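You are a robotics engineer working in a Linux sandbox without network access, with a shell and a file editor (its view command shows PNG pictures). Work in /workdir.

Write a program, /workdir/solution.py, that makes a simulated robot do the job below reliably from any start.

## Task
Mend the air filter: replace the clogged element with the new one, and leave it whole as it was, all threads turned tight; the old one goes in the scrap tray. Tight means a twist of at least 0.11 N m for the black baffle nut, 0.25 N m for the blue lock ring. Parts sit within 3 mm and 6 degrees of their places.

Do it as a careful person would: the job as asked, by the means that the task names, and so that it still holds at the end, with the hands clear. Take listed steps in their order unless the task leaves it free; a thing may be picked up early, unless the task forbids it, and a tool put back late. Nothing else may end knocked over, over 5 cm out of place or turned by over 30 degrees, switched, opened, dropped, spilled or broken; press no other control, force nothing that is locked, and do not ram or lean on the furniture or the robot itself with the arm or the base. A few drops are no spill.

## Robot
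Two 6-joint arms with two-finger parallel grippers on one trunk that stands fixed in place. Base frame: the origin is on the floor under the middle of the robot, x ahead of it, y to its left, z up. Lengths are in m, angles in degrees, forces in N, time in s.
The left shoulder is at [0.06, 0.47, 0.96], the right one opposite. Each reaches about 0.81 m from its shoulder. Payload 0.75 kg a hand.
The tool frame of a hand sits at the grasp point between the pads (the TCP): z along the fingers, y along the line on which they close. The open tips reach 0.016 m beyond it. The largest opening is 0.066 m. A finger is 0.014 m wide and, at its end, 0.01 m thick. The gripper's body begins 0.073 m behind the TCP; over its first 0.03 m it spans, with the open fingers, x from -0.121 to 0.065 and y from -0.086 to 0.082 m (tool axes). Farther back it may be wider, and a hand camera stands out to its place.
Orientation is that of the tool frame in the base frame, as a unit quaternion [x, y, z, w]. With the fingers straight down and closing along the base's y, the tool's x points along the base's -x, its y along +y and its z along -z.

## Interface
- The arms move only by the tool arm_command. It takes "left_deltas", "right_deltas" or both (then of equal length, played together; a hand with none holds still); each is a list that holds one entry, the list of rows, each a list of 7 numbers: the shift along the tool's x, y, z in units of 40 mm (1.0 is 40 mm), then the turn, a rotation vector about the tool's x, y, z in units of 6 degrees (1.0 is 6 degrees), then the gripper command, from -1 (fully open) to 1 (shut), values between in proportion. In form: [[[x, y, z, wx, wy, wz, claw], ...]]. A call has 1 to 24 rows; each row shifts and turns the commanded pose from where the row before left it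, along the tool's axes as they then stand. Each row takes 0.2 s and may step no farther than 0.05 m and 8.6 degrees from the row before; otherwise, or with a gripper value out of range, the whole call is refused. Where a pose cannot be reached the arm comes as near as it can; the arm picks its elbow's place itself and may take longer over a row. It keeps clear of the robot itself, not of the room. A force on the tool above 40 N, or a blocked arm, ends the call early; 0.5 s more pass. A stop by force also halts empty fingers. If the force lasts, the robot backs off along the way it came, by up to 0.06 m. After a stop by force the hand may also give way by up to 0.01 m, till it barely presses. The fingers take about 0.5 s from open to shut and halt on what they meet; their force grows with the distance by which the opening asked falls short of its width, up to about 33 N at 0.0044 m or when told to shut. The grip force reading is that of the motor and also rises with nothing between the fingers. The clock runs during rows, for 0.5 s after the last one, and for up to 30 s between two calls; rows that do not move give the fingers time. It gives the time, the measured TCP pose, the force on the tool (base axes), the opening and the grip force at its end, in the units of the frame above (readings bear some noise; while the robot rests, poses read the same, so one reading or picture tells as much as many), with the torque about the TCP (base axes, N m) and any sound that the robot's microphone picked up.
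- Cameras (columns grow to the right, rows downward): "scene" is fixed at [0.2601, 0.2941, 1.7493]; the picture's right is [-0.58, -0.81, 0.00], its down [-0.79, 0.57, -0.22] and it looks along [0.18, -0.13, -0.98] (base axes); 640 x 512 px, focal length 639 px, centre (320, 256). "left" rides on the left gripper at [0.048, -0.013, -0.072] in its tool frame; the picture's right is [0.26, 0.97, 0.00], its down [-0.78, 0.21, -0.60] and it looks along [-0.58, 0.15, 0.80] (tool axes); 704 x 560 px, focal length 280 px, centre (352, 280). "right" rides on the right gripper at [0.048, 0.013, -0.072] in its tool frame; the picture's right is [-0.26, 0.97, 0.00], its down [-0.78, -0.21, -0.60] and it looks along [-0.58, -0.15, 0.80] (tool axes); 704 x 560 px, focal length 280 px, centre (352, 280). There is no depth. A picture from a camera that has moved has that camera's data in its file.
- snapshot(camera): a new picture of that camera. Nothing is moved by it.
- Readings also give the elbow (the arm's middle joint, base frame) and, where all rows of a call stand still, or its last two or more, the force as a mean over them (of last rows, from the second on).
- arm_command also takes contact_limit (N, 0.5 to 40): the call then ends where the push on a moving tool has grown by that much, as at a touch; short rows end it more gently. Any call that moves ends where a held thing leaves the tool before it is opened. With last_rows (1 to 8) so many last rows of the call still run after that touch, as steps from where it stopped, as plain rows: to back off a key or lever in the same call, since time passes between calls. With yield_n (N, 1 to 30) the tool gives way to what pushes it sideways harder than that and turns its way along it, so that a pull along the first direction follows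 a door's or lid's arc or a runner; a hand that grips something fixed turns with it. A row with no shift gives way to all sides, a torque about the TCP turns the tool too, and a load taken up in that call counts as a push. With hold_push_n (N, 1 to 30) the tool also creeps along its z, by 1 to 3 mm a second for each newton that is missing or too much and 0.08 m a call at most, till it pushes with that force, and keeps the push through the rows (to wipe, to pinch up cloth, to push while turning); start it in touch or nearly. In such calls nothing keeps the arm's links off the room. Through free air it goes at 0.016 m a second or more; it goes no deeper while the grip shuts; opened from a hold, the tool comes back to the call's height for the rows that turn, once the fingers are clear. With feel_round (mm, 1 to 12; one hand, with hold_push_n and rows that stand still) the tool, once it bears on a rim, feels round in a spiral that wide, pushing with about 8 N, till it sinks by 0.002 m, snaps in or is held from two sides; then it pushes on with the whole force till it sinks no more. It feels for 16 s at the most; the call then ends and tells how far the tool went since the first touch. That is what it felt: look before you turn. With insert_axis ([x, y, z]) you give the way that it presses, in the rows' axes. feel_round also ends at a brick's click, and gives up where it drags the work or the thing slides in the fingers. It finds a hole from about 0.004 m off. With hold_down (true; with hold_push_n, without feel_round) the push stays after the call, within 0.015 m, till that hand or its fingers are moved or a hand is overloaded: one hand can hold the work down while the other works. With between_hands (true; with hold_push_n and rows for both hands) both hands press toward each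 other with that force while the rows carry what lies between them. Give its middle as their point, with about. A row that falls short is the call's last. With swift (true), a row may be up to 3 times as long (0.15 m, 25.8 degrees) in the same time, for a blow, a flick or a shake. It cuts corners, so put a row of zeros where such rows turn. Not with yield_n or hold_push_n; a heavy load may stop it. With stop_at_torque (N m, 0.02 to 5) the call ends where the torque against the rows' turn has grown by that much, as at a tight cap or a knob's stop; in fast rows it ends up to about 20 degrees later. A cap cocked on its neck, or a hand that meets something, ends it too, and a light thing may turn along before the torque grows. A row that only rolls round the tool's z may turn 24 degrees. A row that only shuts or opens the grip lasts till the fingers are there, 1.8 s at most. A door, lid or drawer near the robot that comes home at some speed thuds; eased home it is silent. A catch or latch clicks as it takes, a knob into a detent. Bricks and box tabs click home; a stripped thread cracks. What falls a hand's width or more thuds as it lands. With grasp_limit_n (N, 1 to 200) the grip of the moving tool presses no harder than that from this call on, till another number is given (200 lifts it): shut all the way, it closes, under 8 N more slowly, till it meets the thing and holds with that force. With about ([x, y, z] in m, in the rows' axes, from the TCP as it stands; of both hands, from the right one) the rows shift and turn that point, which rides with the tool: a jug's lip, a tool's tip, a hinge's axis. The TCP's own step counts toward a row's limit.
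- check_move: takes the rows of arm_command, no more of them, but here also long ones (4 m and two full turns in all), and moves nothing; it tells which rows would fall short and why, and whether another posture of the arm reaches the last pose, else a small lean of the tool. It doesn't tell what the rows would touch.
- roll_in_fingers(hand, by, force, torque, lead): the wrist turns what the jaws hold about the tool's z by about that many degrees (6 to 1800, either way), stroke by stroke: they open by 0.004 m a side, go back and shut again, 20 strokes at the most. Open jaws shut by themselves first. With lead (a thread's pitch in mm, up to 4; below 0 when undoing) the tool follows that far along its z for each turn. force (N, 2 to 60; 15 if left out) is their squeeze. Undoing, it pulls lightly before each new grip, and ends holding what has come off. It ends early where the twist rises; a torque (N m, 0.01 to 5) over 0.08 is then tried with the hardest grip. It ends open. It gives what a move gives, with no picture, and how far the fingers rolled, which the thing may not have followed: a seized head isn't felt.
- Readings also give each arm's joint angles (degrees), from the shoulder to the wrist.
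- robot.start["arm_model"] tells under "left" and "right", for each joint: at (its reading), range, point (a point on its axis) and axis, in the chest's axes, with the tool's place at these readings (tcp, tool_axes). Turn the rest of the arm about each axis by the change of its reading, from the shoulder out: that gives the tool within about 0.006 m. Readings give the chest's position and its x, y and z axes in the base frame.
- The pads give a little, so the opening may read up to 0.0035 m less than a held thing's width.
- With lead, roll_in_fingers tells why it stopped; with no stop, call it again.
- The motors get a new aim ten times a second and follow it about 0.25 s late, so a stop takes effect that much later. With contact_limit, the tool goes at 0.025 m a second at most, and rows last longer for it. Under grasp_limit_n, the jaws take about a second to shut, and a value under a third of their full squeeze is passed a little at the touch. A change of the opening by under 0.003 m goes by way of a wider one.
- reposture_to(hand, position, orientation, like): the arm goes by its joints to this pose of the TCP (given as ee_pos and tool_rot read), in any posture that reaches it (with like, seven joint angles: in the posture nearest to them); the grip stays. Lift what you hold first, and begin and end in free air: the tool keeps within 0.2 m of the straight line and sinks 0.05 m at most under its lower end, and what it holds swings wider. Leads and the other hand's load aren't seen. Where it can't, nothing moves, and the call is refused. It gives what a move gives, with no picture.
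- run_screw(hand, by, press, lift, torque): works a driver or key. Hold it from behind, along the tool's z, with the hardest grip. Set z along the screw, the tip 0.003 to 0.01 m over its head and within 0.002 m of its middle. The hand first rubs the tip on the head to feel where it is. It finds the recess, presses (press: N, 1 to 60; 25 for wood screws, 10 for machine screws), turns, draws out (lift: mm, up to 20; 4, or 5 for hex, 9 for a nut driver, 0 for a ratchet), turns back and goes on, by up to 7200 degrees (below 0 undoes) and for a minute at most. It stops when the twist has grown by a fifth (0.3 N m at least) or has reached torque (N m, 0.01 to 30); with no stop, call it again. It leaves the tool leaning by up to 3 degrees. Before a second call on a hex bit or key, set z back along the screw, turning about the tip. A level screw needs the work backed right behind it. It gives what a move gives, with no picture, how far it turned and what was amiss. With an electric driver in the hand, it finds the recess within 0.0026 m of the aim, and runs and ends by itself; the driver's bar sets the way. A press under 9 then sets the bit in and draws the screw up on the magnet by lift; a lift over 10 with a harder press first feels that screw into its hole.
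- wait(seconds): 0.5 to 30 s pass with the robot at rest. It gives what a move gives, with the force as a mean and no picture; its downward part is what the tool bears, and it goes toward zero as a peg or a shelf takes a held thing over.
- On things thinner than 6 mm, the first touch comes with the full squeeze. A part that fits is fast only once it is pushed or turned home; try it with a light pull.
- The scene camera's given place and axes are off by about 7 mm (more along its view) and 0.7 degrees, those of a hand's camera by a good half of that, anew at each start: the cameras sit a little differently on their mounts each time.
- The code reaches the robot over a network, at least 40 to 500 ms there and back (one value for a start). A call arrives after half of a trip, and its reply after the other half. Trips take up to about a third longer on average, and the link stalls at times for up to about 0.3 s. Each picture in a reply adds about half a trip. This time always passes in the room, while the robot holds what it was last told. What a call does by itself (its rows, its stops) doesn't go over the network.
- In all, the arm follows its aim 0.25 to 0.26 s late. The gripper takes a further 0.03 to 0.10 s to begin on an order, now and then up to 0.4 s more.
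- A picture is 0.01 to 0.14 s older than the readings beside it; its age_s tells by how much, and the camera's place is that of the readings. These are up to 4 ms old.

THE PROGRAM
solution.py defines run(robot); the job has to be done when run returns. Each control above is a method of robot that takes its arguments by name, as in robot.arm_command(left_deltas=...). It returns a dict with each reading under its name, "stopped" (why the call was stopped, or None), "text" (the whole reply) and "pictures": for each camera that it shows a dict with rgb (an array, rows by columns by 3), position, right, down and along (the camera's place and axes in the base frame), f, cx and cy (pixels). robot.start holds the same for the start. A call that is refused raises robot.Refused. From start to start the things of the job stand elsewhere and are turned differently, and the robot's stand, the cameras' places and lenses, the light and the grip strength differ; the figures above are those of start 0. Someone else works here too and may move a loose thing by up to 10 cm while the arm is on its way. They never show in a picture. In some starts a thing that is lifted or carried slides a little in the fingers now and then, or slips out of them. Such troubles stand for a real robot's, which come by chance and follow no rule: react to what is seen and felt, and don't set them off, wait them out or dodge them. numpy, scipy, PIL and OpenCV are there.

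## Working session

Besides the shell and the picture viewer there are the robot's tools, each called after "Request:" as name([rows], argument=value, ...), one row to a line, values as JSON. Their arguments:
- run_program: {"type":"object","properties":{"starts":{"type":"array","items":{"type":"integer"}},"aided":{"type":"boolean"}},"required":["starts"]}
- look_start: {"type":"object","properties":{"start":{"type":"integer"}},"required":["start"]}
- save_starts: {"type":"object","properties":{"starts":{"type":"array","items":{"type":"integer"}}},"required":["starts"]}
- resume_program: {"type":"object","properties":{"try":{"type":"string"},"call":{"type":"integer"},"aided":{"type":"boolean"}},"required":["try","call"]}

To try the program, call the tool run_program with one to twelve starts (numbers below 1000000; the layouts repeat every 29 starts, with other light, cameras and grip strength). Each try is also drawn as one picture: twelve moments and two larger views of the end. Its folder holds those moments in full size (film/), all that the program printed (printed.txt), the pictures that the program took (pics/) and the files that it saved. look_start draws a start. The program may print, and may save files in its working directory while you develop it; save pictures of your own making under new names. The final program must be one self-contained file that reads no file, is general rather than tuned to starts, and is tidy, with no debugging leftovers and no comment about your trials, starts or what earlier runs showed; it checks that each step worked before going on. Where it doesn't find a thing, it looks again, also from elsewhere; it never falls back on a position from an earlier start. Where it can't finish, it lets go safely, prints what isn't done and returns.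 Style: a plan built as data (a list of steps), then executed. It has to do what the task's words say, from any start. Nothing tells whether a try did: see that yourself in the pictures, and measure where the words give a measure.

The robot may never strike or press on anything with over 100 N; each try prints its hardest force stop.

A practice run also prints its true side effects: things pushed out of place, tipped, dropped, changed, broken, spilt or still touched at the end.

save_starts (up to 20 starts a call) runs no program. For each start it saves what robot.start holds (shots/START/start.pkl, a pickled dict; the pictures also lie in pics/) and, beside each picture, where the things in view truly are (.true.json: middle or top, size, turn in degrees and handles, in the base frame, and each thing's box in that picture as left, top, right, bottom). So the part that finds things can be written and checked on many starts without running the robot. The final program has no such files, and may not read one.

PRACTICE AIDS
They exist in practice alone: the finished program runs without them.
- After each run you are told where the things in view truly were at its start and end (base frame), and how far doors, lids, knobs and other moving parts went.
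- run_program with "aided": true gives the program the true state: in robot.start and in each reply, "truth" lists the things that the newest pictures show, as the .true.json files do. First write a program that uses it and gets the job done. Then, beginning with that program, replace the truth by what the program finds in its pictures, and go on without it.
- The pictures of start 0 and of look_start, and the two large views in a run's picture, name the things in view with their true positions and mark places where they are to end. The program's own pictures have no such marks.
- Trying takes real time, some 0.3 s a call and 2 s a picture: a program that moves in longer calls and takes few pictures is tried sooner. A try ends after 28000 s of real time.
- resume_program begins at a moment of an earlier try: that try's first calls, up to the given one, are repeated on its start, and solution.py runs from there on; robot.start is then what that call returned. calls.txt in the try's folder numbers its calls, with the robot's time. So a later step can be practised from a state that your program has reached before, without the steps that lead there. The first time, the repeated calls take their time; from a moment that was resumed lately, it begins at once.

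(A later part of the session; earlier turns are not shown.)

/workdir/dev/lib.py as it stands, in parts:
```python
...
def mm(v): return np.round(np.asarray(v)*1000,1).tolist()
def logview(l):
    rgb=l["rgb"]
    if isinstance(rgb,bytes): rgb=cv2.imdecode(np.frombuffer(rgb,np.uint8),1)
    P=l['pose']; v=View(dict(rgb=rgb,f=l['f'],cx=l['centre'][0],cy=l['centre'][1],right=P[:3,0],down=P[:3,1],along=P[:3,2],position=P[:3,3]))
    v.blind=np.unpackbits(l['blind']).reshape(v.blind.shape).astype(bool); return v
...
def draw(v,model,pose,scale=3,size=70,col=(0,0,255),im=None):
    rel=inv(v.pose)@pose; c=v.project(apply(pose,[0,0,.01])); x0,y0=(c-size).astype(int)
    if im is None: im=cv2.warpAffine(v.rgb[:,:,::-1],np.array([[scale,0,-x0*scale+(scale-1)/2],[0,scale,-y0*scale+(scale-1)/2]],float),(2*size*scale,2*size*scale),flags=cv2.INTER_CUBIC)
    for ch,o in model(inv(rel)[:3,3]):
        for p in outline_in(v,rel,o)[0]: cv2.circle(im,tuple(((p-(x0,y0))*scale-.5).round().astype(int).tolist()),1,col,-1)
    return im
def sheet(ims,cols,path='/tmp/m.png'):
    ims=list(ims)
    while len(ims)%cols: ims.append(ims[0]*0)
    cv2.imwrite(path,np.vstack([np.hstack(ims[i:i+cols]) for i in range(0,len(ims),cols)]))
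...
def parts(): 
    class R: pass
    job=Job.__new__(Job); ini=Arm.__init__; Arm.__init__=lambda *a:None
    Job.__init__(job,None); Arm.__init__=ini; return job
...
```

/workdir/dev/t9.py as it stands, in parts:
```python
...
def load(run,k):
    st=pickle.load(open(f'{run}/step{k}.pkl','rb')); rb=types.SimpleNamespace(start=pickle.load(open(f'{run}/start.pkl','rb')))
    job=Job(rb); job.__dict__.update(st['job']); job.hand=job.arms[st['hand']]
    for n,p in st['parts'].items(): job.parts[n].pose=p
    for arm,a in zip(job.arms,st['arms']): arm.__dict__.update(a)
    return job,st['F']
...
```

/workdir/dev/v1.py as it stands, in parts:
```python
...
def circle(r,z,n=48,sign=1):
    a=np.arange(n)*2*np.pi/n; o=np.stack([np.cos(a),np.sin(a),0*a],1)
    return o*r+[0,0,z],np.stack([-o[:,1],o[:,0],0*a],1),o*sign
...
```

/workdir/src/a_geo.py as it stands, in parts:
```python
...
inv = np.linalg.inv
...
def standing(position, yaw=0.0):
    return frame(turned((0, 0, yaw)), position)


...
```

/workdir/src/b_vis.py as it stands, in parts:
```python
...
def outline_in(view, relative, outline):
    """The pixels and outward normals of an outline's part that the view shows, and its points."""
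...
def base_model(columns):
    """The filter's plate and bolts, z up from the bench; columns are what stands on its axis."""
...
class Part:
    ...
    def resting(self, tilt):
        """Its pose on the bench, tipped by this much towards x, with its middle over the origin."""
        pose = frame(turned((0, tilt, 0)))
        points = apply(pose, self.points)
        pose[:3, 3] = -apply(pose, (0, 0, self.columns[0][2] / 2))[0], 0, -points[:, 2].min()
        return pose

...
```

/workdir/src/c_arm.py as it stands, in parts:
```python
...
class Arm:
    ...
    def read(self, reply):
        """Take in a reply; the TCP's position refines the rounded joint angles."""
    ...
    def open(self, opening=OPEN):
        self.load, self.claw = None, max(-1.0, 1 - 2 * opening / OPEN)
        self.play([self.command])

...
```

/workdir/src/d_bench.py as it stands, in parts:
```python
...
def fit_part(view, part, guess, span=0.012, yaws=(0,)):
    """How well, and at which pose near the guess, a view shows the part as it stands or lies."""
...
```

```bash
cd /workdir; cat > dev/t10.py <<'EOF'
exec(open('/workdir/dev/lib.py').read())
job=parts(); nut=job.parts['nut']; ims=[]
for r,idx in (('029_start211',(90,91)),('029_start305',(149,150))):
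    L=pickle.load(open(f'runs/{r}/log.pkl','rb'))
    for i in idx:
        v=logview(L[i]); p=np.array([*(np.array(L[i]['truth']['black baffle nut']['centre'][:2])-L[i]['F']),0])
        for tilt in (0,180):
            s,pose=fit_part(v,nut,standing(p)@nut.resting(tilt),.016); print(r,i,tilt,'%.2f'%s,mm(pose[:3,3]))
            ims.append(draw(v,nut.model,pose,scale=4,size=40))
L=pickle.load(open('runs/029_start302/log.pkl','rb')); l=L[98]; v=logview(l)
im=v.rgb[:,:,::-1].copy(); rel=inv(v.pose)
for ch,o in base_model([(0.016, 0.05, 0.06), (0.004, 0.06, 0.104)])(v.pose[:3,3]):
    for p in outline_in(v,rel,o)[0]: cv2.circle(im,tuple(p.round().astype(int).tolist()),1,(0,0,255),-1)
sheet(ims,4); a=cv2.imread('/tmp/m.png'); cv2.imwrite('/tmp/m.png',np.hstack([a,cv2.resize(im,(805,640))]))
EOF
python3 dev/t10.py; grep -h jump runs/02[69]*/dbg.txt | awk '{gsub(/[\[\],]/,""); n=sqrt($4^2+$5^2+$6^2); if ($1+0>70) h[int(n/2)*2]++} END{for(k in h) print k,h[k]}' | sort -n | tr '\n' ';'
```

```text
029_start211 90 0 0.97 [27.3, 253.8, 4.8]
029_start211 90 180 1.00 [27.3, 253.8, 8.5]
029_start211 91 0 0.99 [27.2, 253.7, 4.8]
029_start211 91 180 1.00 [27.2, 253.6, 8.4]
029_start305 149 0 1.00 [117.3, 167.8, -8.8]
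029_start305 149 180 0.72 [109.1, 170.3, 11.1]
029_start305 150 0 1.00 [116.3, 167.7, -8.8]
029_start305 150 180 0.71 [108.7, 172.4, 11.6]
0 1;2 63;4 10;6 3;12 1;
```

View /tmp/m.png

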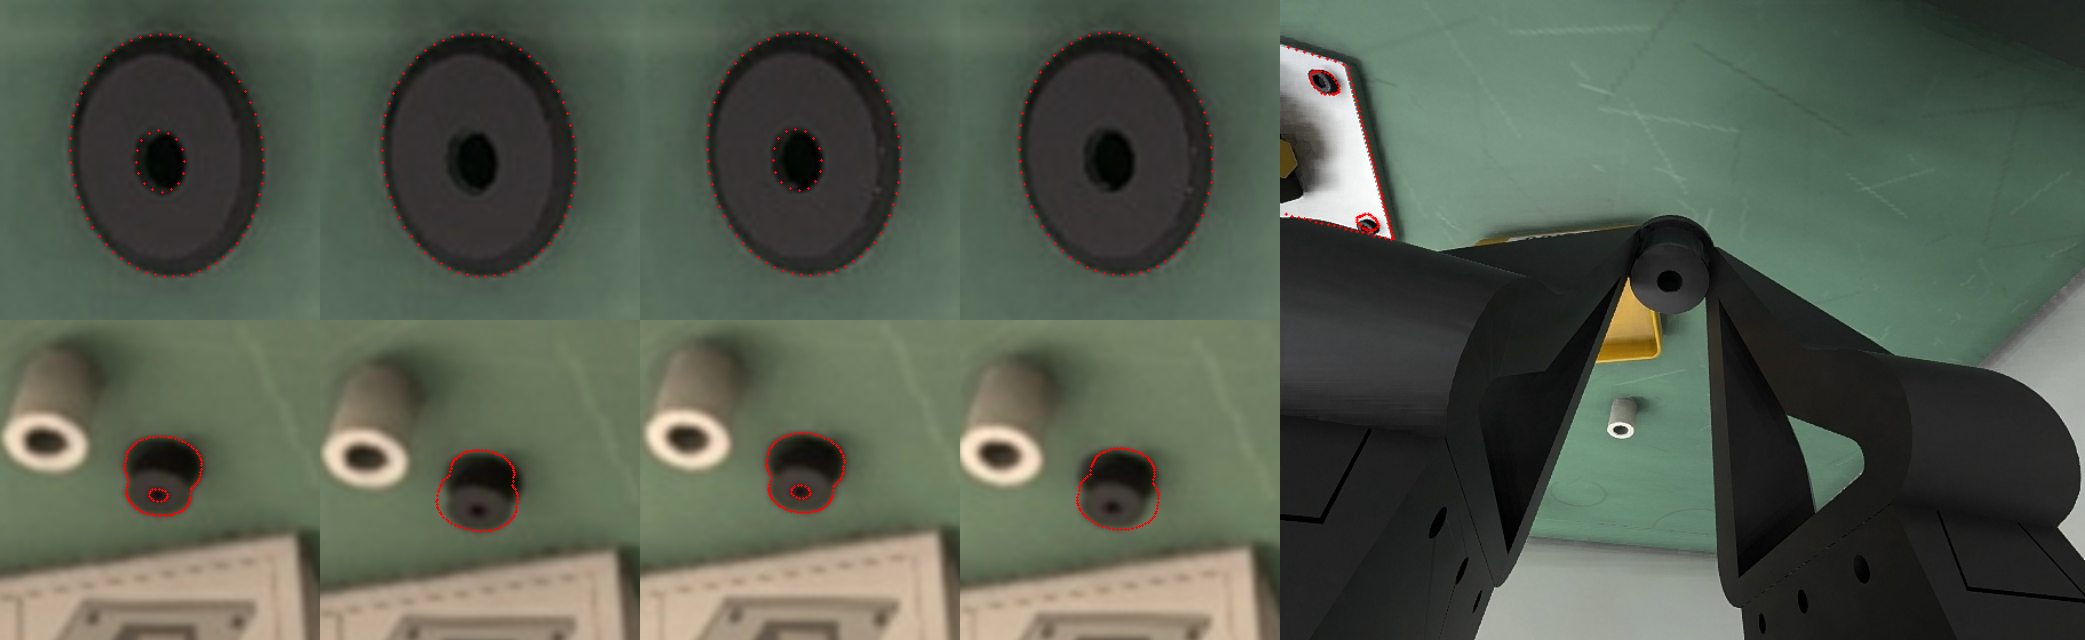

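```bash
cd /workdir; ls; ls src dev; wc -l src/*; cat src/a_geo.py src/b_vis.py
```

```text
dev
pics
runs
shots
solution.py
src
start0
dev:
crop.py
dbg.py
e1.py
e2.py
e3.py
e4.py
e5.py
ed.py
lib.py
lib0.py
m1.png
m2.png
mk.sh
mont.py
obs.pkl
obs4.pkl
res1.pkl
show.py
solution_028.py
sum.py
t1.py
t10.py
t2.py
t3.py
t4.py
t5.py
t6.py
t7.py
t8.py
t9.py
v0.py
v1.py
x0.py
x1.py
x2.py
x3.py
x4.py
x5.py
x6.py
x7.py
xd.py

src:
a_geo.py
b_vis.py
c_arm.py
d_bench.py
e_job.py
f_run.py
  100 src/a_geo.py
  378 src/b_vis.py
  253 src/c_arm.py
  111 src/d_bench.py
  560 src/e_job.py
   47 src/f_run.py
 1449 total
"""Mend the air filter: open it, scrap the clogged element, fit the new one and screw it all tight.

Things are found by fitting their outlines to the pictures of the hand cameras. The same pictures show
the filter's plate, against which each arm's true place is kept up to date. PLAN, at the end, lists the steps.
"""

import math
from dataclasses import dataclass

import cv2
import numpy as np
from scipy import ndimage
from scipy.spatial.transform import Rotation

inv = np.linalg.inv
norm = np.linalg.norm
UP = np.array([0.0, 0.0, 1.0])
JOINTS = [0, 1, 3, 4, 5, 6]      # the third of the seven readings is a dummy
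TIP = 0.016                      # the fingertips reach this far beyond the TCP
OPEN = 0.066
TRUNK_FRONT = 0.17               # the robot's own body reaches this far ahead
BENCH_HEIGHTS = np.arange(0.68, 0.81, 0.03)      # the levels at which the filter is sought
RING_SEAT = 0.0494
BENCH_GREEN = np.array([108, 137, 116], np.float32)


class Trouble(Exception):
    """A step did not work out."""


# ---------------------------------------------------------------- geometry

def frame(rotation=None, origin=(0, 0, 0)):
    pose = np.eye(4)
    pose[:3, 3] = origin
    if rotation is not None:
        pose[:3, :3] = rotation
    return pose


def turned(vector):
    """Rotation matrix of a rotation vector in degrees."""
    return cv2.Rodrigues(np.radians(np.asarray(vector, float)))[0]


def turn_of(matrix):
    return Rotation.from_matrix(matrix).as_rotvec(degrees=True)


def apply(pose, points):
    return np.asarray(points) @ pose[:3, :3].T + pose[:3, 3]


def unit(vector):
    return vector / np.maximum(norm(vector, axis=-1, keepdims=True), 1e-12)


def excess(value, limit):
    return np.maximum(value - limit, 0.0)


def wrap(degrees):
    return (degrees + 180) % 360 - 180


def standing(position, yaw=0.0):
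    return frame(turned((0, 0, yaw)), position)


def pointing_down(position, yaw):
    """Tool pose with the fingers straight down; at yaw 0 they close along y."""
    return frame(turned((0, 0, yaw)) @ np.diag([-1.0, 1.0, -1.0]), position)


def yaw_of(tool):
    return math.degrees(math.atan2(-tool[0, 1], tool[1, 1]))


def tilt_of(pose):
    return math.degrees(math.acos(np.clip(pose[2, 2], -1, 1)))


def raised(pose, height):
    return frame(origin=height * UP) @ pose


def tipped(pose, vector):
    """The pose turned about its own origin by a rotation vector in the outer axes."""
    return frame(turned(vector) @ pose[:3, :3], pose[:3, 3])


def difference(a, b):
    """Shift (m) and turn (rad) that take pose a to pose b, in a's axes."""
    step = inv(a) @ b
    return np.r_[step[:3, 3], np.radians(turn_of(step[:3, :3]))]


def moved(pose, step):
    return pose @ frame(turned(np.degrees(step[3:])), step[:3])


# ---------------------------------------------------------------- pictures

def is_bench(rgb):
    red, green, blue = cv2.split(cv2.blur(rgb, (3, 3)))
    level = (red + green + blue) / 3 + 10
    return (green - (red + blue) / 2 > 0.1 * level) & (green - red > 0.09 * level) & (level > 45)


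class View:
    """A picture, balanced on the bench's green, with its camera's pose.

    channel holds the images in which edges are sought, colour the masks by which things are spotted.
    """

    def __init__(self, picture):
        self.rgb = np.asarray(picture["rgb"])
        self.f, self.centre = picture["f"], np.array([picture["cx"], picture["cy"]])
        axes = np.stack([picture["right"], picture["down"], picture["along"]], 1)
        self.pose = frame(Rotation.from_matrix(axes).as_matrix(), picture["position"])
        self.blind = np.zeros(self.rgb.shape[:2], bool)
        rgb = self.rgb.astype(np.float32)
        bench = is_bench(rgb)
        if bench.mean() > 0.02:
            rgb *= BENCH_GREEN / np.median(rgb[bench], 0)
            bench = is_bench(rgb)
        red, green, blue = cv2.split(rgb)
        light = (red + green + blue) / 3
        share = 110 / (light + 10)
        self.channel = {
            "any": rgb * 0.6,
            "dark": -light,
            "grey": ((red + blue) / 2 - green) * share,
            "blue": (blue - (red + green) / 2) * share,
            "yellow": (np.minimum(red, green) - blue) * share,
        }
        neutral = ~bench & (abs(red - blue) * share < 22)
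        masks = {
            "green": bench,
            "white": neutral & (light > 110),
            "black": neutral & (light < 85),
            "brown": ((red - green) * share > 14) & (light < 100) & (self.channel["yellow"] < 48),
            "blue": self.channel["blue"] > 25,
            "yellow": self.channel["yellow"] > 48,
        }
        self.colour = {name: mask.astype(np.float32) for name, mask in masks.items()}

    def pixels(self, points):
        """Pixels of points given in the camera's frame."""
        return self.centre + self.f * points[..., :2] / np.maximum(points[..., 2:], 1e-3)

    def project(self, points):
        return self.pixels(apply(inv(self.pose), points))

    def on_level(self, pixel, height):
        """Where the ray through a pixel meets the level plane at that height."""
        ray = self.pose[:3, :3] @ np.r_[(np.asarray(pixel) - self.centre) / self.f, 1]
        return self.pose[:3, 3] + ray * (height - self.pose[2, 3]) / min(ray[2], -1e-3)

    def sees(self, pixels):
        rows, columns = self.blind.shape
        u, v = pixels[..., 0], pixels[..., 1]
        inside = (u > 3) & (v > 3) & (u < columns - 3) & (v < rows - 3)
        return inside & ~self.blind[np.clip(v, 0, rows - 1).astype(int), np.clip(u, 0, columns - 1).astype(int)]

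    def sample(self, image, pixels):
        flat = (pixels.reshape(len(pixels), -1, 2) - 0.5).astype(np.float32)
        values = cv2.remap(image, flat[..., 0], flat[..., 1], cv2.INTER_LINEAR, borderMode=cv2.BORDER_REPLICATE)
        return values.reshape(pixels.shape[:-1] + image.shape[2:])


# An outline is (points, tangents, outward directions). A model maps the camera's place, in the
# thing's own frame, to a list of (channel, outline); the channel falls off in the outward direction.

def segment(start, end, outward, count):
    start, end = np.array(start, float), np.array(end, float)
    along = (np.arange(count)[:, None] + 0.5) / count
    return start + along * (end - start), np.tile(unit(end - start), (count, 1)), np.tile(outward, (count, 1)) * 1.0


def circle(radius, height, count):
    angle = np.arange(count) * 2 * np.pi / count
    out = np.stack([np.cos(angle), np.sin(angle), 0 * angle], 1)
    return out * radius + height * UP, np.cross(UP, out), out


def joined(*outlines):
    return tuple(np.concatenate(column) for column in zip(*outlines))


def where(outline, keep):
    return tuple(column[keep] for column in outline)


def facing(outline, eye):
    return ((eye - outline[0]) * outline[2]).sum(1) > 0


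def cylinder(eye, radius, low, high, count):
    """The silhouette of a cylinder that stands on the z axis."""
    pieces = []
    for height, sign in ((low, -1), (high, 1)):
        rim = circle(radius, height, count)
        points, tangents, outward = where(rim, facing(rim, eye) != (sign * (eye[2] - height) > 0))
        pieces.append((points, tangents, unit(outward + sign * UP)))
    if norm(eye[:2]) > 1.2 * radius:
        for sign in (-1, 1):
            angle = math.atan2(eye[1], eye[0]) + sign * math.acos(radius / norm(eye[:2]))
            out = np.array([math.cos(angle), math.sin(angle), 0])
            pieces.append(segment(out * radius + low * UP, out * radius + high * UP, out,
                                  math.ceil(count * (high - low) / (10 * radius))))
    return joined(*pieces)


def visible(eye, outline, columns, beyond=0.0):
    """The part of an outline that no column (radius, low, high) hides; with beyond 1, nor backs."""
    points = outline[0]
    hidden = np.zeros(len(points), bool)
    ray = eye - points
    rise = np.where(abs(ray[:, 2]) < 1e-6, 1e-6, ray[:, 2])
    nearest = -(points[:, :2] * ray[:, :2]).sum(1) / np.maximum((ray[:, :2] ** 2).sum(1), 1e-12)
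    for radius, low, high in columns:
        first, last = np.sort(np.clip([(low - points[:, 2]) / rise, (high - points[:, 2]) / rise], -beyond, 1), 0)
        closest = points[:, :2] + np.clip(nearest, first, last)[:, None] * ray[:, :2]
        hidden |= (norm(closest, axis=1) < radius) & (last > first)
    return where(outline, ~hidden)


def silhouette(eye, columns, count):
    return joined(*[visible(eye, cylinder(eye, *column, count), [other for other in columns if other != column], 1.0)
                    for column in columns])


def find_edges(view, channel, pixels, normals, reach):
    """Offsets along the normals to the strongest nearby fall of a channel, and where one was found."""
    steps = np.arange(-reach - 1.5, reach + 1.51, 0.5)
    sideways = normals[:, ::-1] * (-1, 1)
    probes = (pixels[:, None, None] + steps[:, None, None] * normals[:, None, None]
              + np.array([-1, 0, 1])[:, None] * sideways[:, None, None])
    profile = view.sample(view.channel[channel], probes).mean(2)
    fall, steps = profile[:, :-4] - profile[:, 4:], steps[2:-2]
    if channel == "any":
        fall = np.sqrt(8 * norm(fall, axis=2))
    peak = (fall[:, 1:-1] >= fall[:, :-2]) & (fall[:, 1:-1] > fall[:, 2:])
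    score = np.where(peak, (fall * np.exp(-0.5 * (steps / (0.8 * reach + 1)) ** 2))[:, 1:-1], -1e9)
    row, best = np.arange(len(pixels)), score.argmax(1) + 1
    before, top, after = fall[row, best - 1], fall[row, best], fall[row, best + 1]
    offset = steps[best] + 0.25 * (before - after) / np.minimum(before - 2 * top + after, -1e-6)
    return offset, peak[row, best - 1] & (top > 5)


def outline_in(view, relative, outline):
    """The pixels and outward normals of an outline's part that the view shows, and its points."""
    points, tangents, outward = outline
    pixels = view.pixels(apply(relative, points))
    normals = unit(view.pixels(apply(relative, points + 1e-4 * tangents)) - pixels)[:, ::-1] * (1, -1)
    normals *= np.sign(((view.pixels(apply(relative, points + 1e-4 * outward)) - pixels) * normals).sum(1))[:, None]
    keep = view.sees(pixels)
    return pixels[keep], normals[keep], points[keep]


class Fit:
    """The pose at which a model's outlines lie on a picture's edges.

    spread is how far (m, m, m, rad, rad, rad in the thing's own axes) the pose may lie from the
    guess; support is the share of the outline in view that was found, count its number of points.
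    """

    def __init__(self, view, model, guess, spread, reaches=(6, 4, 2.5, 2)):
        camera = inv(view.pose)
        prior = np.diag((0.4 / np.asarray(spread, float)) ** 2)
        self.pose, self.support, self.count, self.information = guess, 0.0, 0, np.zeros((6, 6))
        for reach in reaches:
            relative, found, shown = camera @ self.pose, [], 0
            for channel, outline in model(inv(relative)[:3, 3]):
                pixels, normals, points = outline_in(view, relative, outline)
                if len(pixels):
                    offset, good = find_edges(view, channel, pixels, normals, reach)
                    found.append(where((points, pixels + offset[:, None] * normals, normals), good))
                    shown += len(pixels)
            if not found:
                return
            points, edges, normals = joined(*found)
            for turn in range(5):
                relative = camera @ self.pose
                seen = apply(relative, points)
                miss = ((view.pixels(seen) - edges) * normals).sum(1)
                depth = np.maximum(seen[:, 2:], 1e-3)
                slope = view.f / depth * np.c_[normals, -(normals * seen[:, :2] / depth).sum(1)] @ relative[:3, :3]
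                jacobian = np.c_[slope, np.cross(points, slope)]
                weight = (1 + (miss / max(0.6, 0.6 * reach * 0.6 ** turn)) ** 2) ** -2
                self.information = jacobian.T @ (jacobian * weight[:, None])
                pull = jacobian.T @ (weight * miss) + prior @ difference(guess, self.pose)
                self.pose = moved(self.pose, -np.linalg.solve(self.information + prior, pull))
            self.count = int((abs(miss) < np.maximum(1.0, 0.0005 * view.f / depth[:, 0])).sum())
            self.support = self.count / shown


def sweep(view, model, guess, span, step, yaws=(0,), band=0.003):
    """The level shift and turn of a guess at which the model's outlines show the most contrast."""
    line = np.arange(-span, span + 1e-9, step)
    shifts = np.array([(x, y, 0) for x in line for y in line])
    blur = max(0.6, 0.4 * step * view.f / norm(guess[:3, 3] - view.pose[:3, 3]))
    smooth, best = {}, (-np.inf, guess)
    for yaw in yaws:
        pose = frame(turned((0, 0, yaw)) @ guess[:3, :3], guess[:3, 3])
        score = np.zeros(len(shifts))
        for channel, outline in model(apply(inv(pose), view.pose[:3, 3])):
            points, _, outward = where(outline, slice(None, None, 3))
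            if len(points) == 0 or channel == "any":
                continue
            if channel not in smooth:
                smooth[channel] = cv2.GaussianBlur(view.channel[channel], (0, 0), blur)
            inner, outer = (view.project(apply(pose, points + sign * band * outward) + shifts[:, None])
                            for sign in (-1, 1))
            contrast = view.sample(smooth[channel], inner) - view.sample(smooth[channel], outer)
            score += (np.clip(contrast, -20, 20) * view.sees(outer) * view.sees(inner)).sum(1)
        if score.max() > best[0]:
            best = score.max(), frame(origin=shifts[score.argmax()]) @ pose
    return best[1]


# ---------------------------------------------------------------- shapes

def finger_model(opening):
    """The three straight edges of each finger's silhouette, in the tool frame."""
    lines = []
    for side in (-1, 1):
        heel = np.array([-0.0022, side * opening / 2, TIP])
        back = np.array([-0.362, side * 0.1, -1])
        shoulder = np.array([0.0077, side * (opening / 2 + 0.0019), TIP])
        ridge = np.array([0.198, side * 0.44, -1])
        lines += [segment(heel + (0.0015, 0, 0), heel + (0.0088, 0, 0), (0, 0, 1), 14),
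                  segment(heel + 0.002 * back, heel + 0.04 * back, (-1, 0, 0), 40),
                  segment(shoulder + 0.003 * ridge, shoulder + 0.02 * ridge, (1, 0, 0), 30)]
    return lambda eye: [("dark", joined(*lines))]


def finger_hulls(opening):
    """Convex pieces, in the tool frame, that enclose what a hand's camera sees of its fingers."""
    pieces = []
    for side in (-1, 1):
        corners = [(-0.0022, 0, TIP), (0.0081, 0, TIP), (0.0081, 0.002, TIP), (-0.0022, 0.002, TIP),
                   (-0.024, 0.006, -0.044), (0.02, 0.006, -0.044), (0.02, 0.029, -0.044), (-0.024, 0.029, -0.044)]
        pieces.append(np.array([(x, side * (opening / 2 + y), z) for x, y, z in corners]))
    return pieces


def base_model(columns):
    """The filter's plate and bolts, z up from the bench; columns are what stands on its axis."""
    corners = [(0.05, -0.07), (0.05, 0.07), (-0.05, 0.07), (-0.05, -0.07)]
    outward = [(1, 0, 0), (0, 1, 0), (-1, 0, 0), (0, -1, 0)]
    plate = joined(*[segment((*corners[k], 0.008), (*corners[(k + 1) % 4], 0.008), outward[k], 40) for k in range(4)])
    columns = [(0.041, 0, 0.048), (0.027, 0.04, 0.061), *columns]

    def model(eye):
        bolts = []
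        for place in ((x, y, 0) for x in (-0.039, 0.039) for y in (-0.059, 0.059)):
            points, tangents, out = cylinder(eye - place, 0.0048, 0.0093, 0.0132, 20)
            bolts.append((points + place, tangents, out))
        return [("grey", visible(eye, plate, columns)), ("dark", visible(eye, joined(*bolts), columns))]
    return model


def hand_points(opening):
    """Points, in the tool frame, on the parts of a hand that could meet something."""
    points = [(x, y, -0.073) for x in np.linspace(-0.121, 0.065, 11) for y in (-0.03, 0, 0.03)]
    points += [(x, y, -0.073) for x in (-0.035, 0, 0.035) for y in np.linspace(-0.086, 0.086, 9)]
    for back in (0, 0.015, 0.03, 0.045, 0.06):
        points += [(x * (0.007 + 0.25 * back), side * (opening / 2 + y), TIP - back)
                   for x in (-1, 1) for y in (0, 0.008 + 0.4 * back) for side in (-1, 1)]
    return np.array(points)


# Round things are stacks of columns (radius, low, high), z up from the middle of the underside.
ELEMENT = [(0.01245, 0.0, 0.0297)]
NUT = [(0.0138, 0.0, 0.0035), (0.0112, 0.0035, 0.0152)]
RING = [(0.0293, 0.0, 0.0166)]
BOWL = [(0.0185, 0.0166, 0.066)]
DRAIN = [(0.0047, 0.068, 0.078), (0.0033, 0.078, 0.0805)]


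def element_model(eye, channel="grey"):
    radius, low, high = ELEMENT[0]
    parts = [(channel, silhouette(eye, ELEMENT, 64))]
    for end, sign in ((low, -1), (high, 1)):
        if sign * (eye[2] - end) > 0.3 * norm(eye[:2]):
            rim = circle(radius, end, 64)
            parts.append(("any", joined(where(rim, facing(rim, eye)), circle(0.0072, end, 48))))
    return parts


def close_element_model(eye):
    return element_model(eye, "any")


def nut_model(eye):
    parts = [("dark", silhouette(eye, NUT, 64))]
    if eye[2] > 0.5 * norm(eye[:2]):
        parts.append(("dark", circle(0.0033, NUT[1][2], 16)))
    return parts


def ring_model(eye):
    parts = [("blue", visible(eye, silhouette(eye, RING, 96), [(0.021, 0.0176, 0.07)] + DRAIN))]
    if eye[2] > 0.5 * norm(eye[:2]):
        lip = circle(0.0192, RING[0][2], 48)
        points, tangents, outward = where(lip, facing(lip, eye))
        parts.append(("blue", (points, tangents, -outward)))
    return parts


def bowl_model(eye):
    return ring_model(eye) + [("yellow", silhouette(eye, DRAIN, 24))]


@dataclass(eq=False)
class Part:
    """A loose round part. Heights are those of its underside."""

    name: str
    colour: str
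    columns: list
    model: object            # its outlines against the bench ...
    close_model: object      # ... and in the fingers or on the filter
    grip_height: float       # of the TCP above its underside
    width: float             # between the pads
    lying_tilt: float
    rest: float              # its height when set on the filter
    leeway: float            # how much higher it may seem when it sits there
    sink: float = 0.0        # how much farther the hand goes down once it rests
    reversible: bool = False
    pose: object = None      # where it was last seen
    turn: float = 0.0        # how far carrying it has turned it
    lost: bool = False

    def __post_init__(self):
        self.radius, self.height = self.columns[0][0], self.columns[-1][2]
        self.points = np.concatenate([circle(radius, z, 16)[0] for radius, *ends in self.columns for z in ends])
        self.waist = np.mean(max((ends for _, *ends in self.columns), key=np.ptp)) * UP
        self.gape = min(OPEN, self.width + 0.024)

    def resting(self, tilt):
        """Its pose on the bench, tipped by this much towards x, with its middle over the origin."""
        pose = frame(turned((0, tilt, 0)))
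        points = apply(pose, self.points)
        pose[:3, 3] = -apply(pose, (0, 0, self.columns[0][2] / 2))[0], 0, -points[:, 2].min()
        return pose

    def lit_points(self, pose):
        """Points on the faces that are turned upward at this pose."""
        radius, low, high = self.columns[0]
        side, _, outward = joined(*[circle(0.95 * radius, z, 24) for z in np.linspace(low, high, 5)[1:4]])
        faces = [circle(0.8 * radius, z, 24)[0] for z, sign in ((low, -1), (high, 1)) if sign * pose[2, 2] > 0.7]
        return apply(pose, np.concatenate(faces + [side[outward @ pose[2, :3] > 0.7]]))

    @property
    def on_filter(self):
        return self.pose is not None and norm(self.pose[:2, 3]) < 0.015 and self.pose[2, 3] > 0.04

    @property
    def sits(self):
        return norm(self.pose[:2, 3]) < 0.003 and -0.008 < self.pose[2, 3] - self.rest < self.leeway and tilt_of(self.pose) < 6


@dataclass
class Thread:
    """How a part is screwed on."""

    name: str
    part: Part
    model: object
    grip_height: float
    width: float
    pitch: float
    seat: float              # the part's height when screwed home
    twist: float             # the wrist's reading that shows it tight, with a margin for friction
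    gauged: bool = False     # whether seat is as the camera has seen it
```

```bash
cd /workdir; cat src/c_arm.py src/d_bench.py
```

```text
# ---------------------------------------------------------------- arms

class Arm:
    """One arm, steered in the bench frame: the origin lies on the bench under the filter's axis.

    The true joint angles are the readings plus offsets that are learnt from pictures of the filter's
    plate. Each joint trails its command by its sag plus its friction, so commands lead by as much.
    Waist and wrist are counted anticlockwise as seen from above.
    """

    FRICTION = np.array([0.15, 1.2, 0.28, 0.1, 0.1, 0.15])
    OFFSET_SPREAD = np.array([2.5, 0.6, 0.6, 5.0, 2.0, 4.0])

    def __init__(self, robot, name):
        self.robot, self.name = robot, name
        model, chest = robot.start["arm_model"][name], np.array(robot.start["chest position"])
        axes = np.array(robot.start["chest axes"]).T
        self.home = frame(Rotation.from_matrix(axes @ np.array(model["tool_axes"]).T).as_matrix(),
                          axes @ model["tcp"] + chest)
        self.pivots = np.array(model["point"])[JOINTS] @ axes.T + chest
        self.axes = unit(np.array(model["axis"])[JOINTS] @ axes.T)
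        self.signs = np.sign([self.axes[0, 2], 1, 1, 1, 1, -self.axes[5] @ self.home[:3, 2]])
        self.axes *= self.signs[:, None]
        self.pivots[5], self.axes[5] = self.home[:3, 3], -self.home[:3, 2]
        self.zero = np.array(model["at"])[JOINTS] * self.signs
        self.limits = np.sort(np.array(model["range"])[JOINTS] * self.signs[:, None])
        self.state = np.zeros(10)        # six joint offsets, then the bench frame's x, y, z and yaw
        self.covariance = np.diag(np.r_[self.OFFSET_SPREAD, 0.02, 0.02, 0.01, 5.0] ** 2)
        self.sag = np.array([0.0, -1.05, 0.6, 0.0, -0.6, 0.0])
        self.claw = -1.0
        self.load, self.hold = None, None        # the part in the fingers and its pose in the tool frame
        self.calibrated = self.placed = False
        self.read(robot.start)
        self.command = self.joints.copy()
        self.last_look = self.joints.copy()
        self.mount = inv(self.forward(self.joints)[0]) @ View(robot.start["pictures"][name]).pose

    def forward(self, joints):
        """The tool's pose in the base frame at these joint angles, and its Jacobian (per radian)."""
        chain, axes, pivots = np.eye(4), [], []
        for axis, pivot, angle in zip(self.axes, self.pivots, joints - self.zero):
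            axes.append(chain[:3, :3] @ axis)
            pivots.append(apply(chain, pivot))
            rotation = turned(axis * angle)
            chain = chain @ frame(rotation, pivot - rotation @ pivot)
        tool = chain @ self.home
        return tool, np.c_[np.cross(axes, tool[:3, 3] - np.array(pivots)), axes].T

    def tool_at(self, state):
        return inv(standing(state[6:9], state[9])) @ self.forward(self.joints + state[:6])[0]

    @property
    def tool(self):
        return self.tool_at(self.state)

    @property
    def bench(self):
        """The bench frame's pose in the base frame."""
        return standing(self.state[6:9], self.state[9])

    @property
    def shoulder(self):
        return apply(inv(self.bench), self.pivots[1])

    @property
    def slant(self):
        """The angle between the carried part's axis and the fingers."""
        return math.degrees(math.atan2(self.hold[0, 2], -self.hold[2, 2]))

    def bearing(self, point):
        """The yaw at which the wrist stands in the middle of its range over this point."""
        return math.degrees(math.atan2(point[1] - self.shoulder[1], point[0] - self.shoulder[0]))

    def solve(self, tool, seed=None):
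        """The joint readings at which the tool truly has this pose, or None."""
        if seed is None:
            bearing = self.bearing(tool[:3, 3])
            seed = np.array([bearing, 30, 70, 0, 80, wrap(yaw_of(tool) - bearing)])
        goal, joints = self.bench @ tool, seed + self.state[:6]
        for _ in range(25):
            now, jacobian = self.forward(joints)
            miss = np.r_[goal[:3, 3] - now[:3, 3], np.radians(turn_of(goal[:3, :3] @ now[:3, :3].T))]
            if abs(miss).max() < 1e-5:
                joints = joints - self.state[:6]
                margin = np.array([2, 4, 12, 2, 2, 2])
                inside = (joints > self.limits[:, 0] + margin) & (joints < self.limits[:, 1] - margin)
                return joints if inside.all() and joints[4] > 15 else None
            step = np.degrees(np.linalg.solve(jacobian.T @ jacobian + 1e-6 * np.eye(6), jacobian.T @ miss))
            joints = joints + step / max(1, abs(step).max() / 20)
        return None

    def in_reach(self, tool):
        """This pose, leant outward as far as the arm needs to reach it."""
        across = np.cross(UP, unit((tool[:3, 3] - self.shoulder) * (1, 1, 0)))
        for lean in range(0, 61, 5):
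            if self.solve(tipped(tool, -lean * across)) is not None:
                return tipped(tool, -lean * across)
        raise Trouble(f"the {self.name} hand cannot reach {np.round(tool[:3, 3], 3)}")

    def read(self, reply):
        """Take in a reply; the TCP's position refines the rounded joint angles."""
        self.reply = reply
        joints = np.array(reply[self.name + "_joint angles"])[JOINTS] * self.signs
        tool, jacobian = self.forward(joints)
        slope = np.radians(jacobian[:3])
        miss = np.array(reply[self.name + "_ee_pos"]) - tool[:3, 3]
        self.joints = joints + slope.T @ np.linalg.solve(slope @ slope.T + 0.005 ** 2 * np.eye(3), miss)
        self.opening = reply[self.name + "_opening"]
        return reply

    def play(self, commands, **options):
        """Send joint commands as rows. Returns False if a stop asked for in options ended them."""
        rows, pose = [], self.forward(self.command)[0]
        for command in commands:
            target = self.forward(command)[0]
            step = difference(pose, target)
            turn = np.degrees(step[3:])
            rolls = norm(step[:3]) < 1e-6 and norm(turn[:2]) < 1e-4
            parts = max(1, math.ceil(norm(step[:3]) / 0.048), math.ceil(norm(turn) / (23.9 if rolls else 8.5)))
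            for part in range(parts):
                shift = turned(-turn * part / parts) @ step[:3] / parts
                row = np.r_[shift / 0.04, turn / parts / 6, self.claw]
                rows.append([0.0 if abs(value) < 1e-7 else float(value) for value in row])
            pose = target
        self.command = commands[-1]
        for first in range(0, len(rows), 24):
            reply = self.read(self.robot.arm_command(**{self.name + "_deltas": [rows[first:first + 24]]}, **options))
            if reply["stopped"]:
                self.command = self.joints.copy()
            elif "out of reach" in reply["text"]:
                self.command = self.joints + self.sag
            if self.load and self.opening < self.load.width - 0.008:
                part, self.load = self.load, None
                x, y, _ = self.tool[:3, 3]
                part.pose, part.lost = standing((x, y, part.rest * (math.hypot(x, y) < 0.015))), True
                raise Trouble(f"the {part.name} slipped out of the fingers")
            if reply["stopped"] and "stop_at_torque" in options and "torque" in reply["stopped"]:
                return False
            if reply["stopped"]:
                raise Trouble(f"the {self.name} arm was stopped ({reply['stopped']})")
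        return True

    def follow(self, path, learn):
        """Run through joint readings, each command leading by the sag and the friction, and end relaxed."""
        commands, last = [], self.joints
        lead = self.command - self.joints - self.sag
        for joints in path:
            way = np.where(abs(joints - last) > 0.03, np.sign(joints - last), 0)
            wanted = np.where(way != 0, way * self.FRICTION, np.clip(lead, -self.FRICTION, self.FRICTION))
            if abs(wanted - lead)[1] > 1 and abs(joints - last)[:5].max() < 3:
                commands.append(last + self.sag + lead + 0.85 * (wanted - lead))
            lead, last = wanted, joints
            commands.append(joints + self.sag + lead)
        self.play(commands + [commands[-1]] * 2 + [path[-1] + self.sag])
        if learn:
            self.sag += 0.4 * np.clip(np.where(way != 0, path[-1] - self.joints, 0), -1, 1)

    def line(self, target, step):
        """Joint readings along the straight way to a pose."""
        start, path, joints = self.tool, [], self.joints
        end = self.solve(target)
        if end is None:
            raise Trouble(f"the {self.name} hand cannot reach {np.round(target[:3, 3], 3)}")
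        roll = joints[0] + joints[5] - end[0] - end[5]
        rest = turn_of(target[:3, :3] @ (start[:3, :3] @ turned((0, 0, roll))).T)
        shift = target[:3, 3] - start[:3, 3]
        count = max(1, math.ceil(norm(shift) / step), math.ceil((abs(roll) + norm(rest)) / 7.5))
        for share in np.arange(1, count) / count:
            rotation = turned(rest * share) @ start[:3, :3] @ turned((0, 0, roll * share))
            joints = self.solve(frame(rotation, start[:3, 3] + shift * share), joints)
            if joints is None:
                return [self.joints + (end - self.joints) * k / count for k in range(1, count + 1)]
            path.append(joints)
        return path + [end]

    def move(self, target, step=0.03, within=None, learn=True):
        """Go straight to a pose; with within, correct until the TCP is that near. Returns the miss."""
        for _ in range(7):
            self.follow(self.line(target, step), learn)
            miss = target[:3, 3] - self.tool[:3, 3]
            if within is None or (norm(miss[:2]) < within and abs(miss[2]) < 2 * within):
                break
        return miss

    def ease(self):
        """Stop pressing on whatever the hand bears on."""
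        self.play([self.joints + self.sag])

    def roll(self, wrist, step=23.5, **options):
        """Turn the wrist alone to this reading; rising readings undo a thread."""
        end = np.r_[self.command[:5], wrist]
        count = max(1, math.ceil(abs(wrist - self.command[5]) / step))
        path = [self.command + (end - self.command) * k / count for k in range(1, count + 1)]
        return self.play(path + [end] * 2, **options)

    def twist(self):
        """The torque with which the wrist is turning a thread home."""
        return self.reply[self.name + "_ft_torque"][2]

    def open(self, opening=OPEN):
        self.load, self.claw = None, max(-1.0, 1 - 2 * opening / OPEN)
        self.play([self.command])

    def shut(self, force, width):
        """Shut the fingers on something this wide."""
        self.claw = 1.0
        self.play([self.command], grasp_limit_n=force)
        if not -0.005 < self.opening - width < 0.0075:
            raise Trouble(f"the fingers shut to {self.opening:.4f} m instead of {width:.4f} m")

    def look(self):
        view = View(self.robot.snapshot(camera=self.name)["pictures"][self.name])
        view.pose = self.tool @ self.mount
        for piece in finger_hulls(self.opening):
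            view.blind |= covered(view, apply(self.tool, piece)) > 0
        return view

    def find_mount(self):
        """Place the camera on the hand by where it sees the open fingers."""
        view = self.look()
        view.blind[:], view.pose = False, self.mount
        fit = Fit(view, finger_model(OPEN), np.eye(4), [0.005] * 3 + [0.008] * 3, (24, 16, 8, 4, 2.5, 2))
        if fit.support > 0.75:
            self.mount = inv(fit.pose) @ self.mount
        return fit.support > 0.75

    def place_by(self, view, model, guess=None):
        """Update the joint offsets and the bench frame from a view of the filter's base."""
        travel = abs(self.joints - self.last_look)[:5].max()
        covariance = self.covariance + np.diag(np.r_[np.full(6, 0.04 + 0.006 * travel), np.zeros(4)] ** 2)

        def seen(state):
            return inv(self.tool_at(state) @ self.mount)

        expected = seen(self.state)
        slope = np.array([difference(expected, seen(self.state + 1e-4 * axis)) / 1e-4 for axis in np.eye(10)]).T
        doubt = np.sqrt(np.diag(slope @ covariance @ slope.T))
        if guess is None:
            guess = sweep(view, model, np.eye(4), 0.018, 0.003) if doubt[:2].max() > 0.003 else np.eye(4)
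        reaches = (12, 8, 4, 2.5, 2) if doubt[:2].max() > 0.0015 else (6, 4, 2.5, 2)
        fit = Fit(view, model, guess, np.maximum(3 * doubt, [0.004] * 3 + [0.02] * 3), reaches)
        if fit.support < 0.75 or fit.count < 70:
            return False
        noise = inv(fit.information / 0.5 ** 2 + np.eye(6)) + np.diag([1e-4] * 3 + [5e-4] * 3) ** 2
        gain = covariance @ slope.T @ inv(slope @ covariance @ slope.T + noise)
        measured, estimate = inv(view.pose) @ fit.pose, self.state
        for _ in range(3):
            estimate = self.state + gain @ (difference(seen(estimate), measured) + slope @ (estimate - self.state))
        self.state, self.covariance = estimate, (np.eye(10) - gain @ slope) @ covariance
        self.last_look = self.joints.copy()
        view.pose = self.tool @ self.mount
        return True

# ---------------------------------------------------------------- the bench

CELL = 0.004
PLATE = np.array([(x, y, z) for x in (-0.05, 0.05) for y in (-0.07, 0.07) for z in (0, 0.008)])
GRID = np.stack(np.meshgrid(np.arange(-0.4, 0.4, CELL), np.arange(-0.52, 0.52, CELL), [0.0], indexing="ij"), -1)[:, :, 0]


def from_above(view, colour, height):
    """A colour's mask on the grid, taken at a height over the bench, and which cells the view shows."""
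    pixels = view.project(GRID + height * UP)
    seen = view.sees(pixels)
    return view.sample(view.colour[colour], pixels) * seen, seen


def covered(view, points):
    """The mask of what a convex thing covers in a view."""
    hull = cv2.convexHull(np.clip(view.project(points), -3000, 3000).astype(np.int32))
    return cv2.dilate(cv2.fillConvexPoly(np.zeros(view.blind.shape, np.float32), hull, 1), np.ones((7, 7), np.uint8))


def box_mean(image, size):
    return ndimage.uniform_filter(image, 2 * round(size / CELL / 2) + 1)


def find_filter(view, levels):
    """The best supported pose of the closed filter in a view, sought at these levels of the bench."""
    base = base_model([(0.032, 0.04, 0.075), (0.022, 0.06, 0.135)])

    def model(eye):
        ring = [(channel, (points + RING_SEAT * UP, *rest)) for channel, (points, *rest) in ring_model(eye - RING_SEAT * UP)]
        return base(eye) + ring

    count, _, sizes, middles = cv2.connectedComponentsWithStats(cv2.dilate(np.uint8(view.colour["blue"]), np.ones((5, 5))))
    best = (0.0, None)
    for blob in sorted(range(1, count), key=lambda blob: -sizes[blob, 4])[:4]:
        for bench in levels:
            place = view.on_level(middles[blob], bench + 0.06) - 0.06 * UP
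            across = sizes[blob, 2:4].max() * norm(place + 0.06 * UP - view.pose[:3, 3]) / view.f
            if 0.035 < across < 0.13:
                guess = sweep(view, model, standing(place), 0.016, 0.004, range(-90, 90, 10), 0.004)
                fit = Fit(view, model, guess, [0.02] * 3 + [0.08] * 3, (8, 5, 3, 2))
                if fit.count > 70 and tilt_of(fit.pose) < 12 and fit.support > best[0]:
                    best = fit.support, fit.pose
        if best[0] > 0.6:
            break
    return best


def find_tray(view):
    """The corners of the yellow tray, if the view shows most of it."""
    yellow, _ = from_above(view, "yellow", 0.024)
    labels, count = ndimage.label(ndimage.binary_opening(yellow > 0.5, iterations=2))
    for label in range(1, count + 1):
        cells = GRID[labels == label][:, :2].astype(np.float32)
        box = cv2.minAreaRect(cells)
        if len(cells) * CELL ** 2 > 0.005 and 0.08 < min(box[1]) and 0.1 < max(box[1]) < 0.16:
            return np.c_[cv2.boxPoints(box), np.zeros(4)]
    return None


def share_of(view, colours, points):
    """Which share of these points shows one of the colours; 0 if few of them are in view."""
    pixels = view.project(points)
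    pixels = pixels[view.sees(pixels)]
    if len(pixels) < 0.3 * len(points):
        return 0.0
    return sum(view.sample(view.colour[colour], pixels) for colour in colours).mean()


def fit_part(view, part, guess, span=0.012, yaws=(0,)):
    """How well, and at which pose near the guess, a view shows the part as it stands or lies."""
    model = part.model
    if guess[2, 3] > 0.04:
        model, span = part.close_model, 0.0
    if span:
        guess = sweep(view, model, guess, span, 0.002, yaws, 0.002)
    lying = abs(guess[2, 2]) < 0.7
    spread = [0.003, 0.004, 0.004, 0.2, 0.03, 1e-4] if lying else [0.004, 0.004, 0.003, 0.008, 0.008, 1e-4]
    fit = Fit(view, model, guess, spread, (5, 3, 2, 2))
    if fit.count < 24 or share_of(view, [part.colour], part.lit_points(fit.pose)) < 0.5:
        return 0.0, guess
    return fit.support, fit.pose


def stands_free(view, points):
    """Whether a view shows bench, tray or the filter's plate round most of a thing."""
    inside = covered(view, points)
    around = (cv2.dilate(inside, np.ones((7, 7))) > inside) & ~view.blind
    ground = view.colour["green"] + view.colour["yellow"] + covered(view, PLATE) > 0
    return view.sees(view.project(points)).mean() > 0.5 and ground[around].mean() > 0.55


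def search_part(view, part):
    """The best supported pose of a part anywhere on the bench, in whichever way it has come to rest."""
    mask, _ = from_above(view, part.colour, 0.75 * part.columns[0][2])
    if part.colour == "white":
        mask *= 1 - view.sample(covered(view, PLATE), view.project(GRID + 0.75 * part.height * UP))
    score = box_mean(mask, 1.6 * part.radius) - box_mean(mask, 5 * part.radius)
    peaks = (score > 0.15) & (score == ndimage.maximum_filter(score, 9)) & (norm(GRID, axis=-1) > 0.045)
    places = [place for place in GRID[peaks][np.argsort(-score[peaks])]
              if norm(place) < 0.08 or share_of(view, ["green", "yellow"], place + circle(2.4 * part.radius, 0, 24)[0]) > 0.3]
    best = (0.0, None)
    for place in places[:6]:
        for tilt, yaws, handicap in ((0, (0,), 0), (180, (0,), 0.03), (part.lying_tilt, range(0, 360, 15), 0.03)):
            support, pose = fit_part(view, part, standing(place) @ part.resting(tilt), 0.016, yaws)
            points = apply(pose, part.points)
            rests = -0.008 < points[:, 2].min() < 0.016 and norm(points[:, :2], axis=1).min() > 0.03
            if support - handicap > best[0] and rests and stands_free(view, points):
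                best = support - handicap, pose
    return best
```

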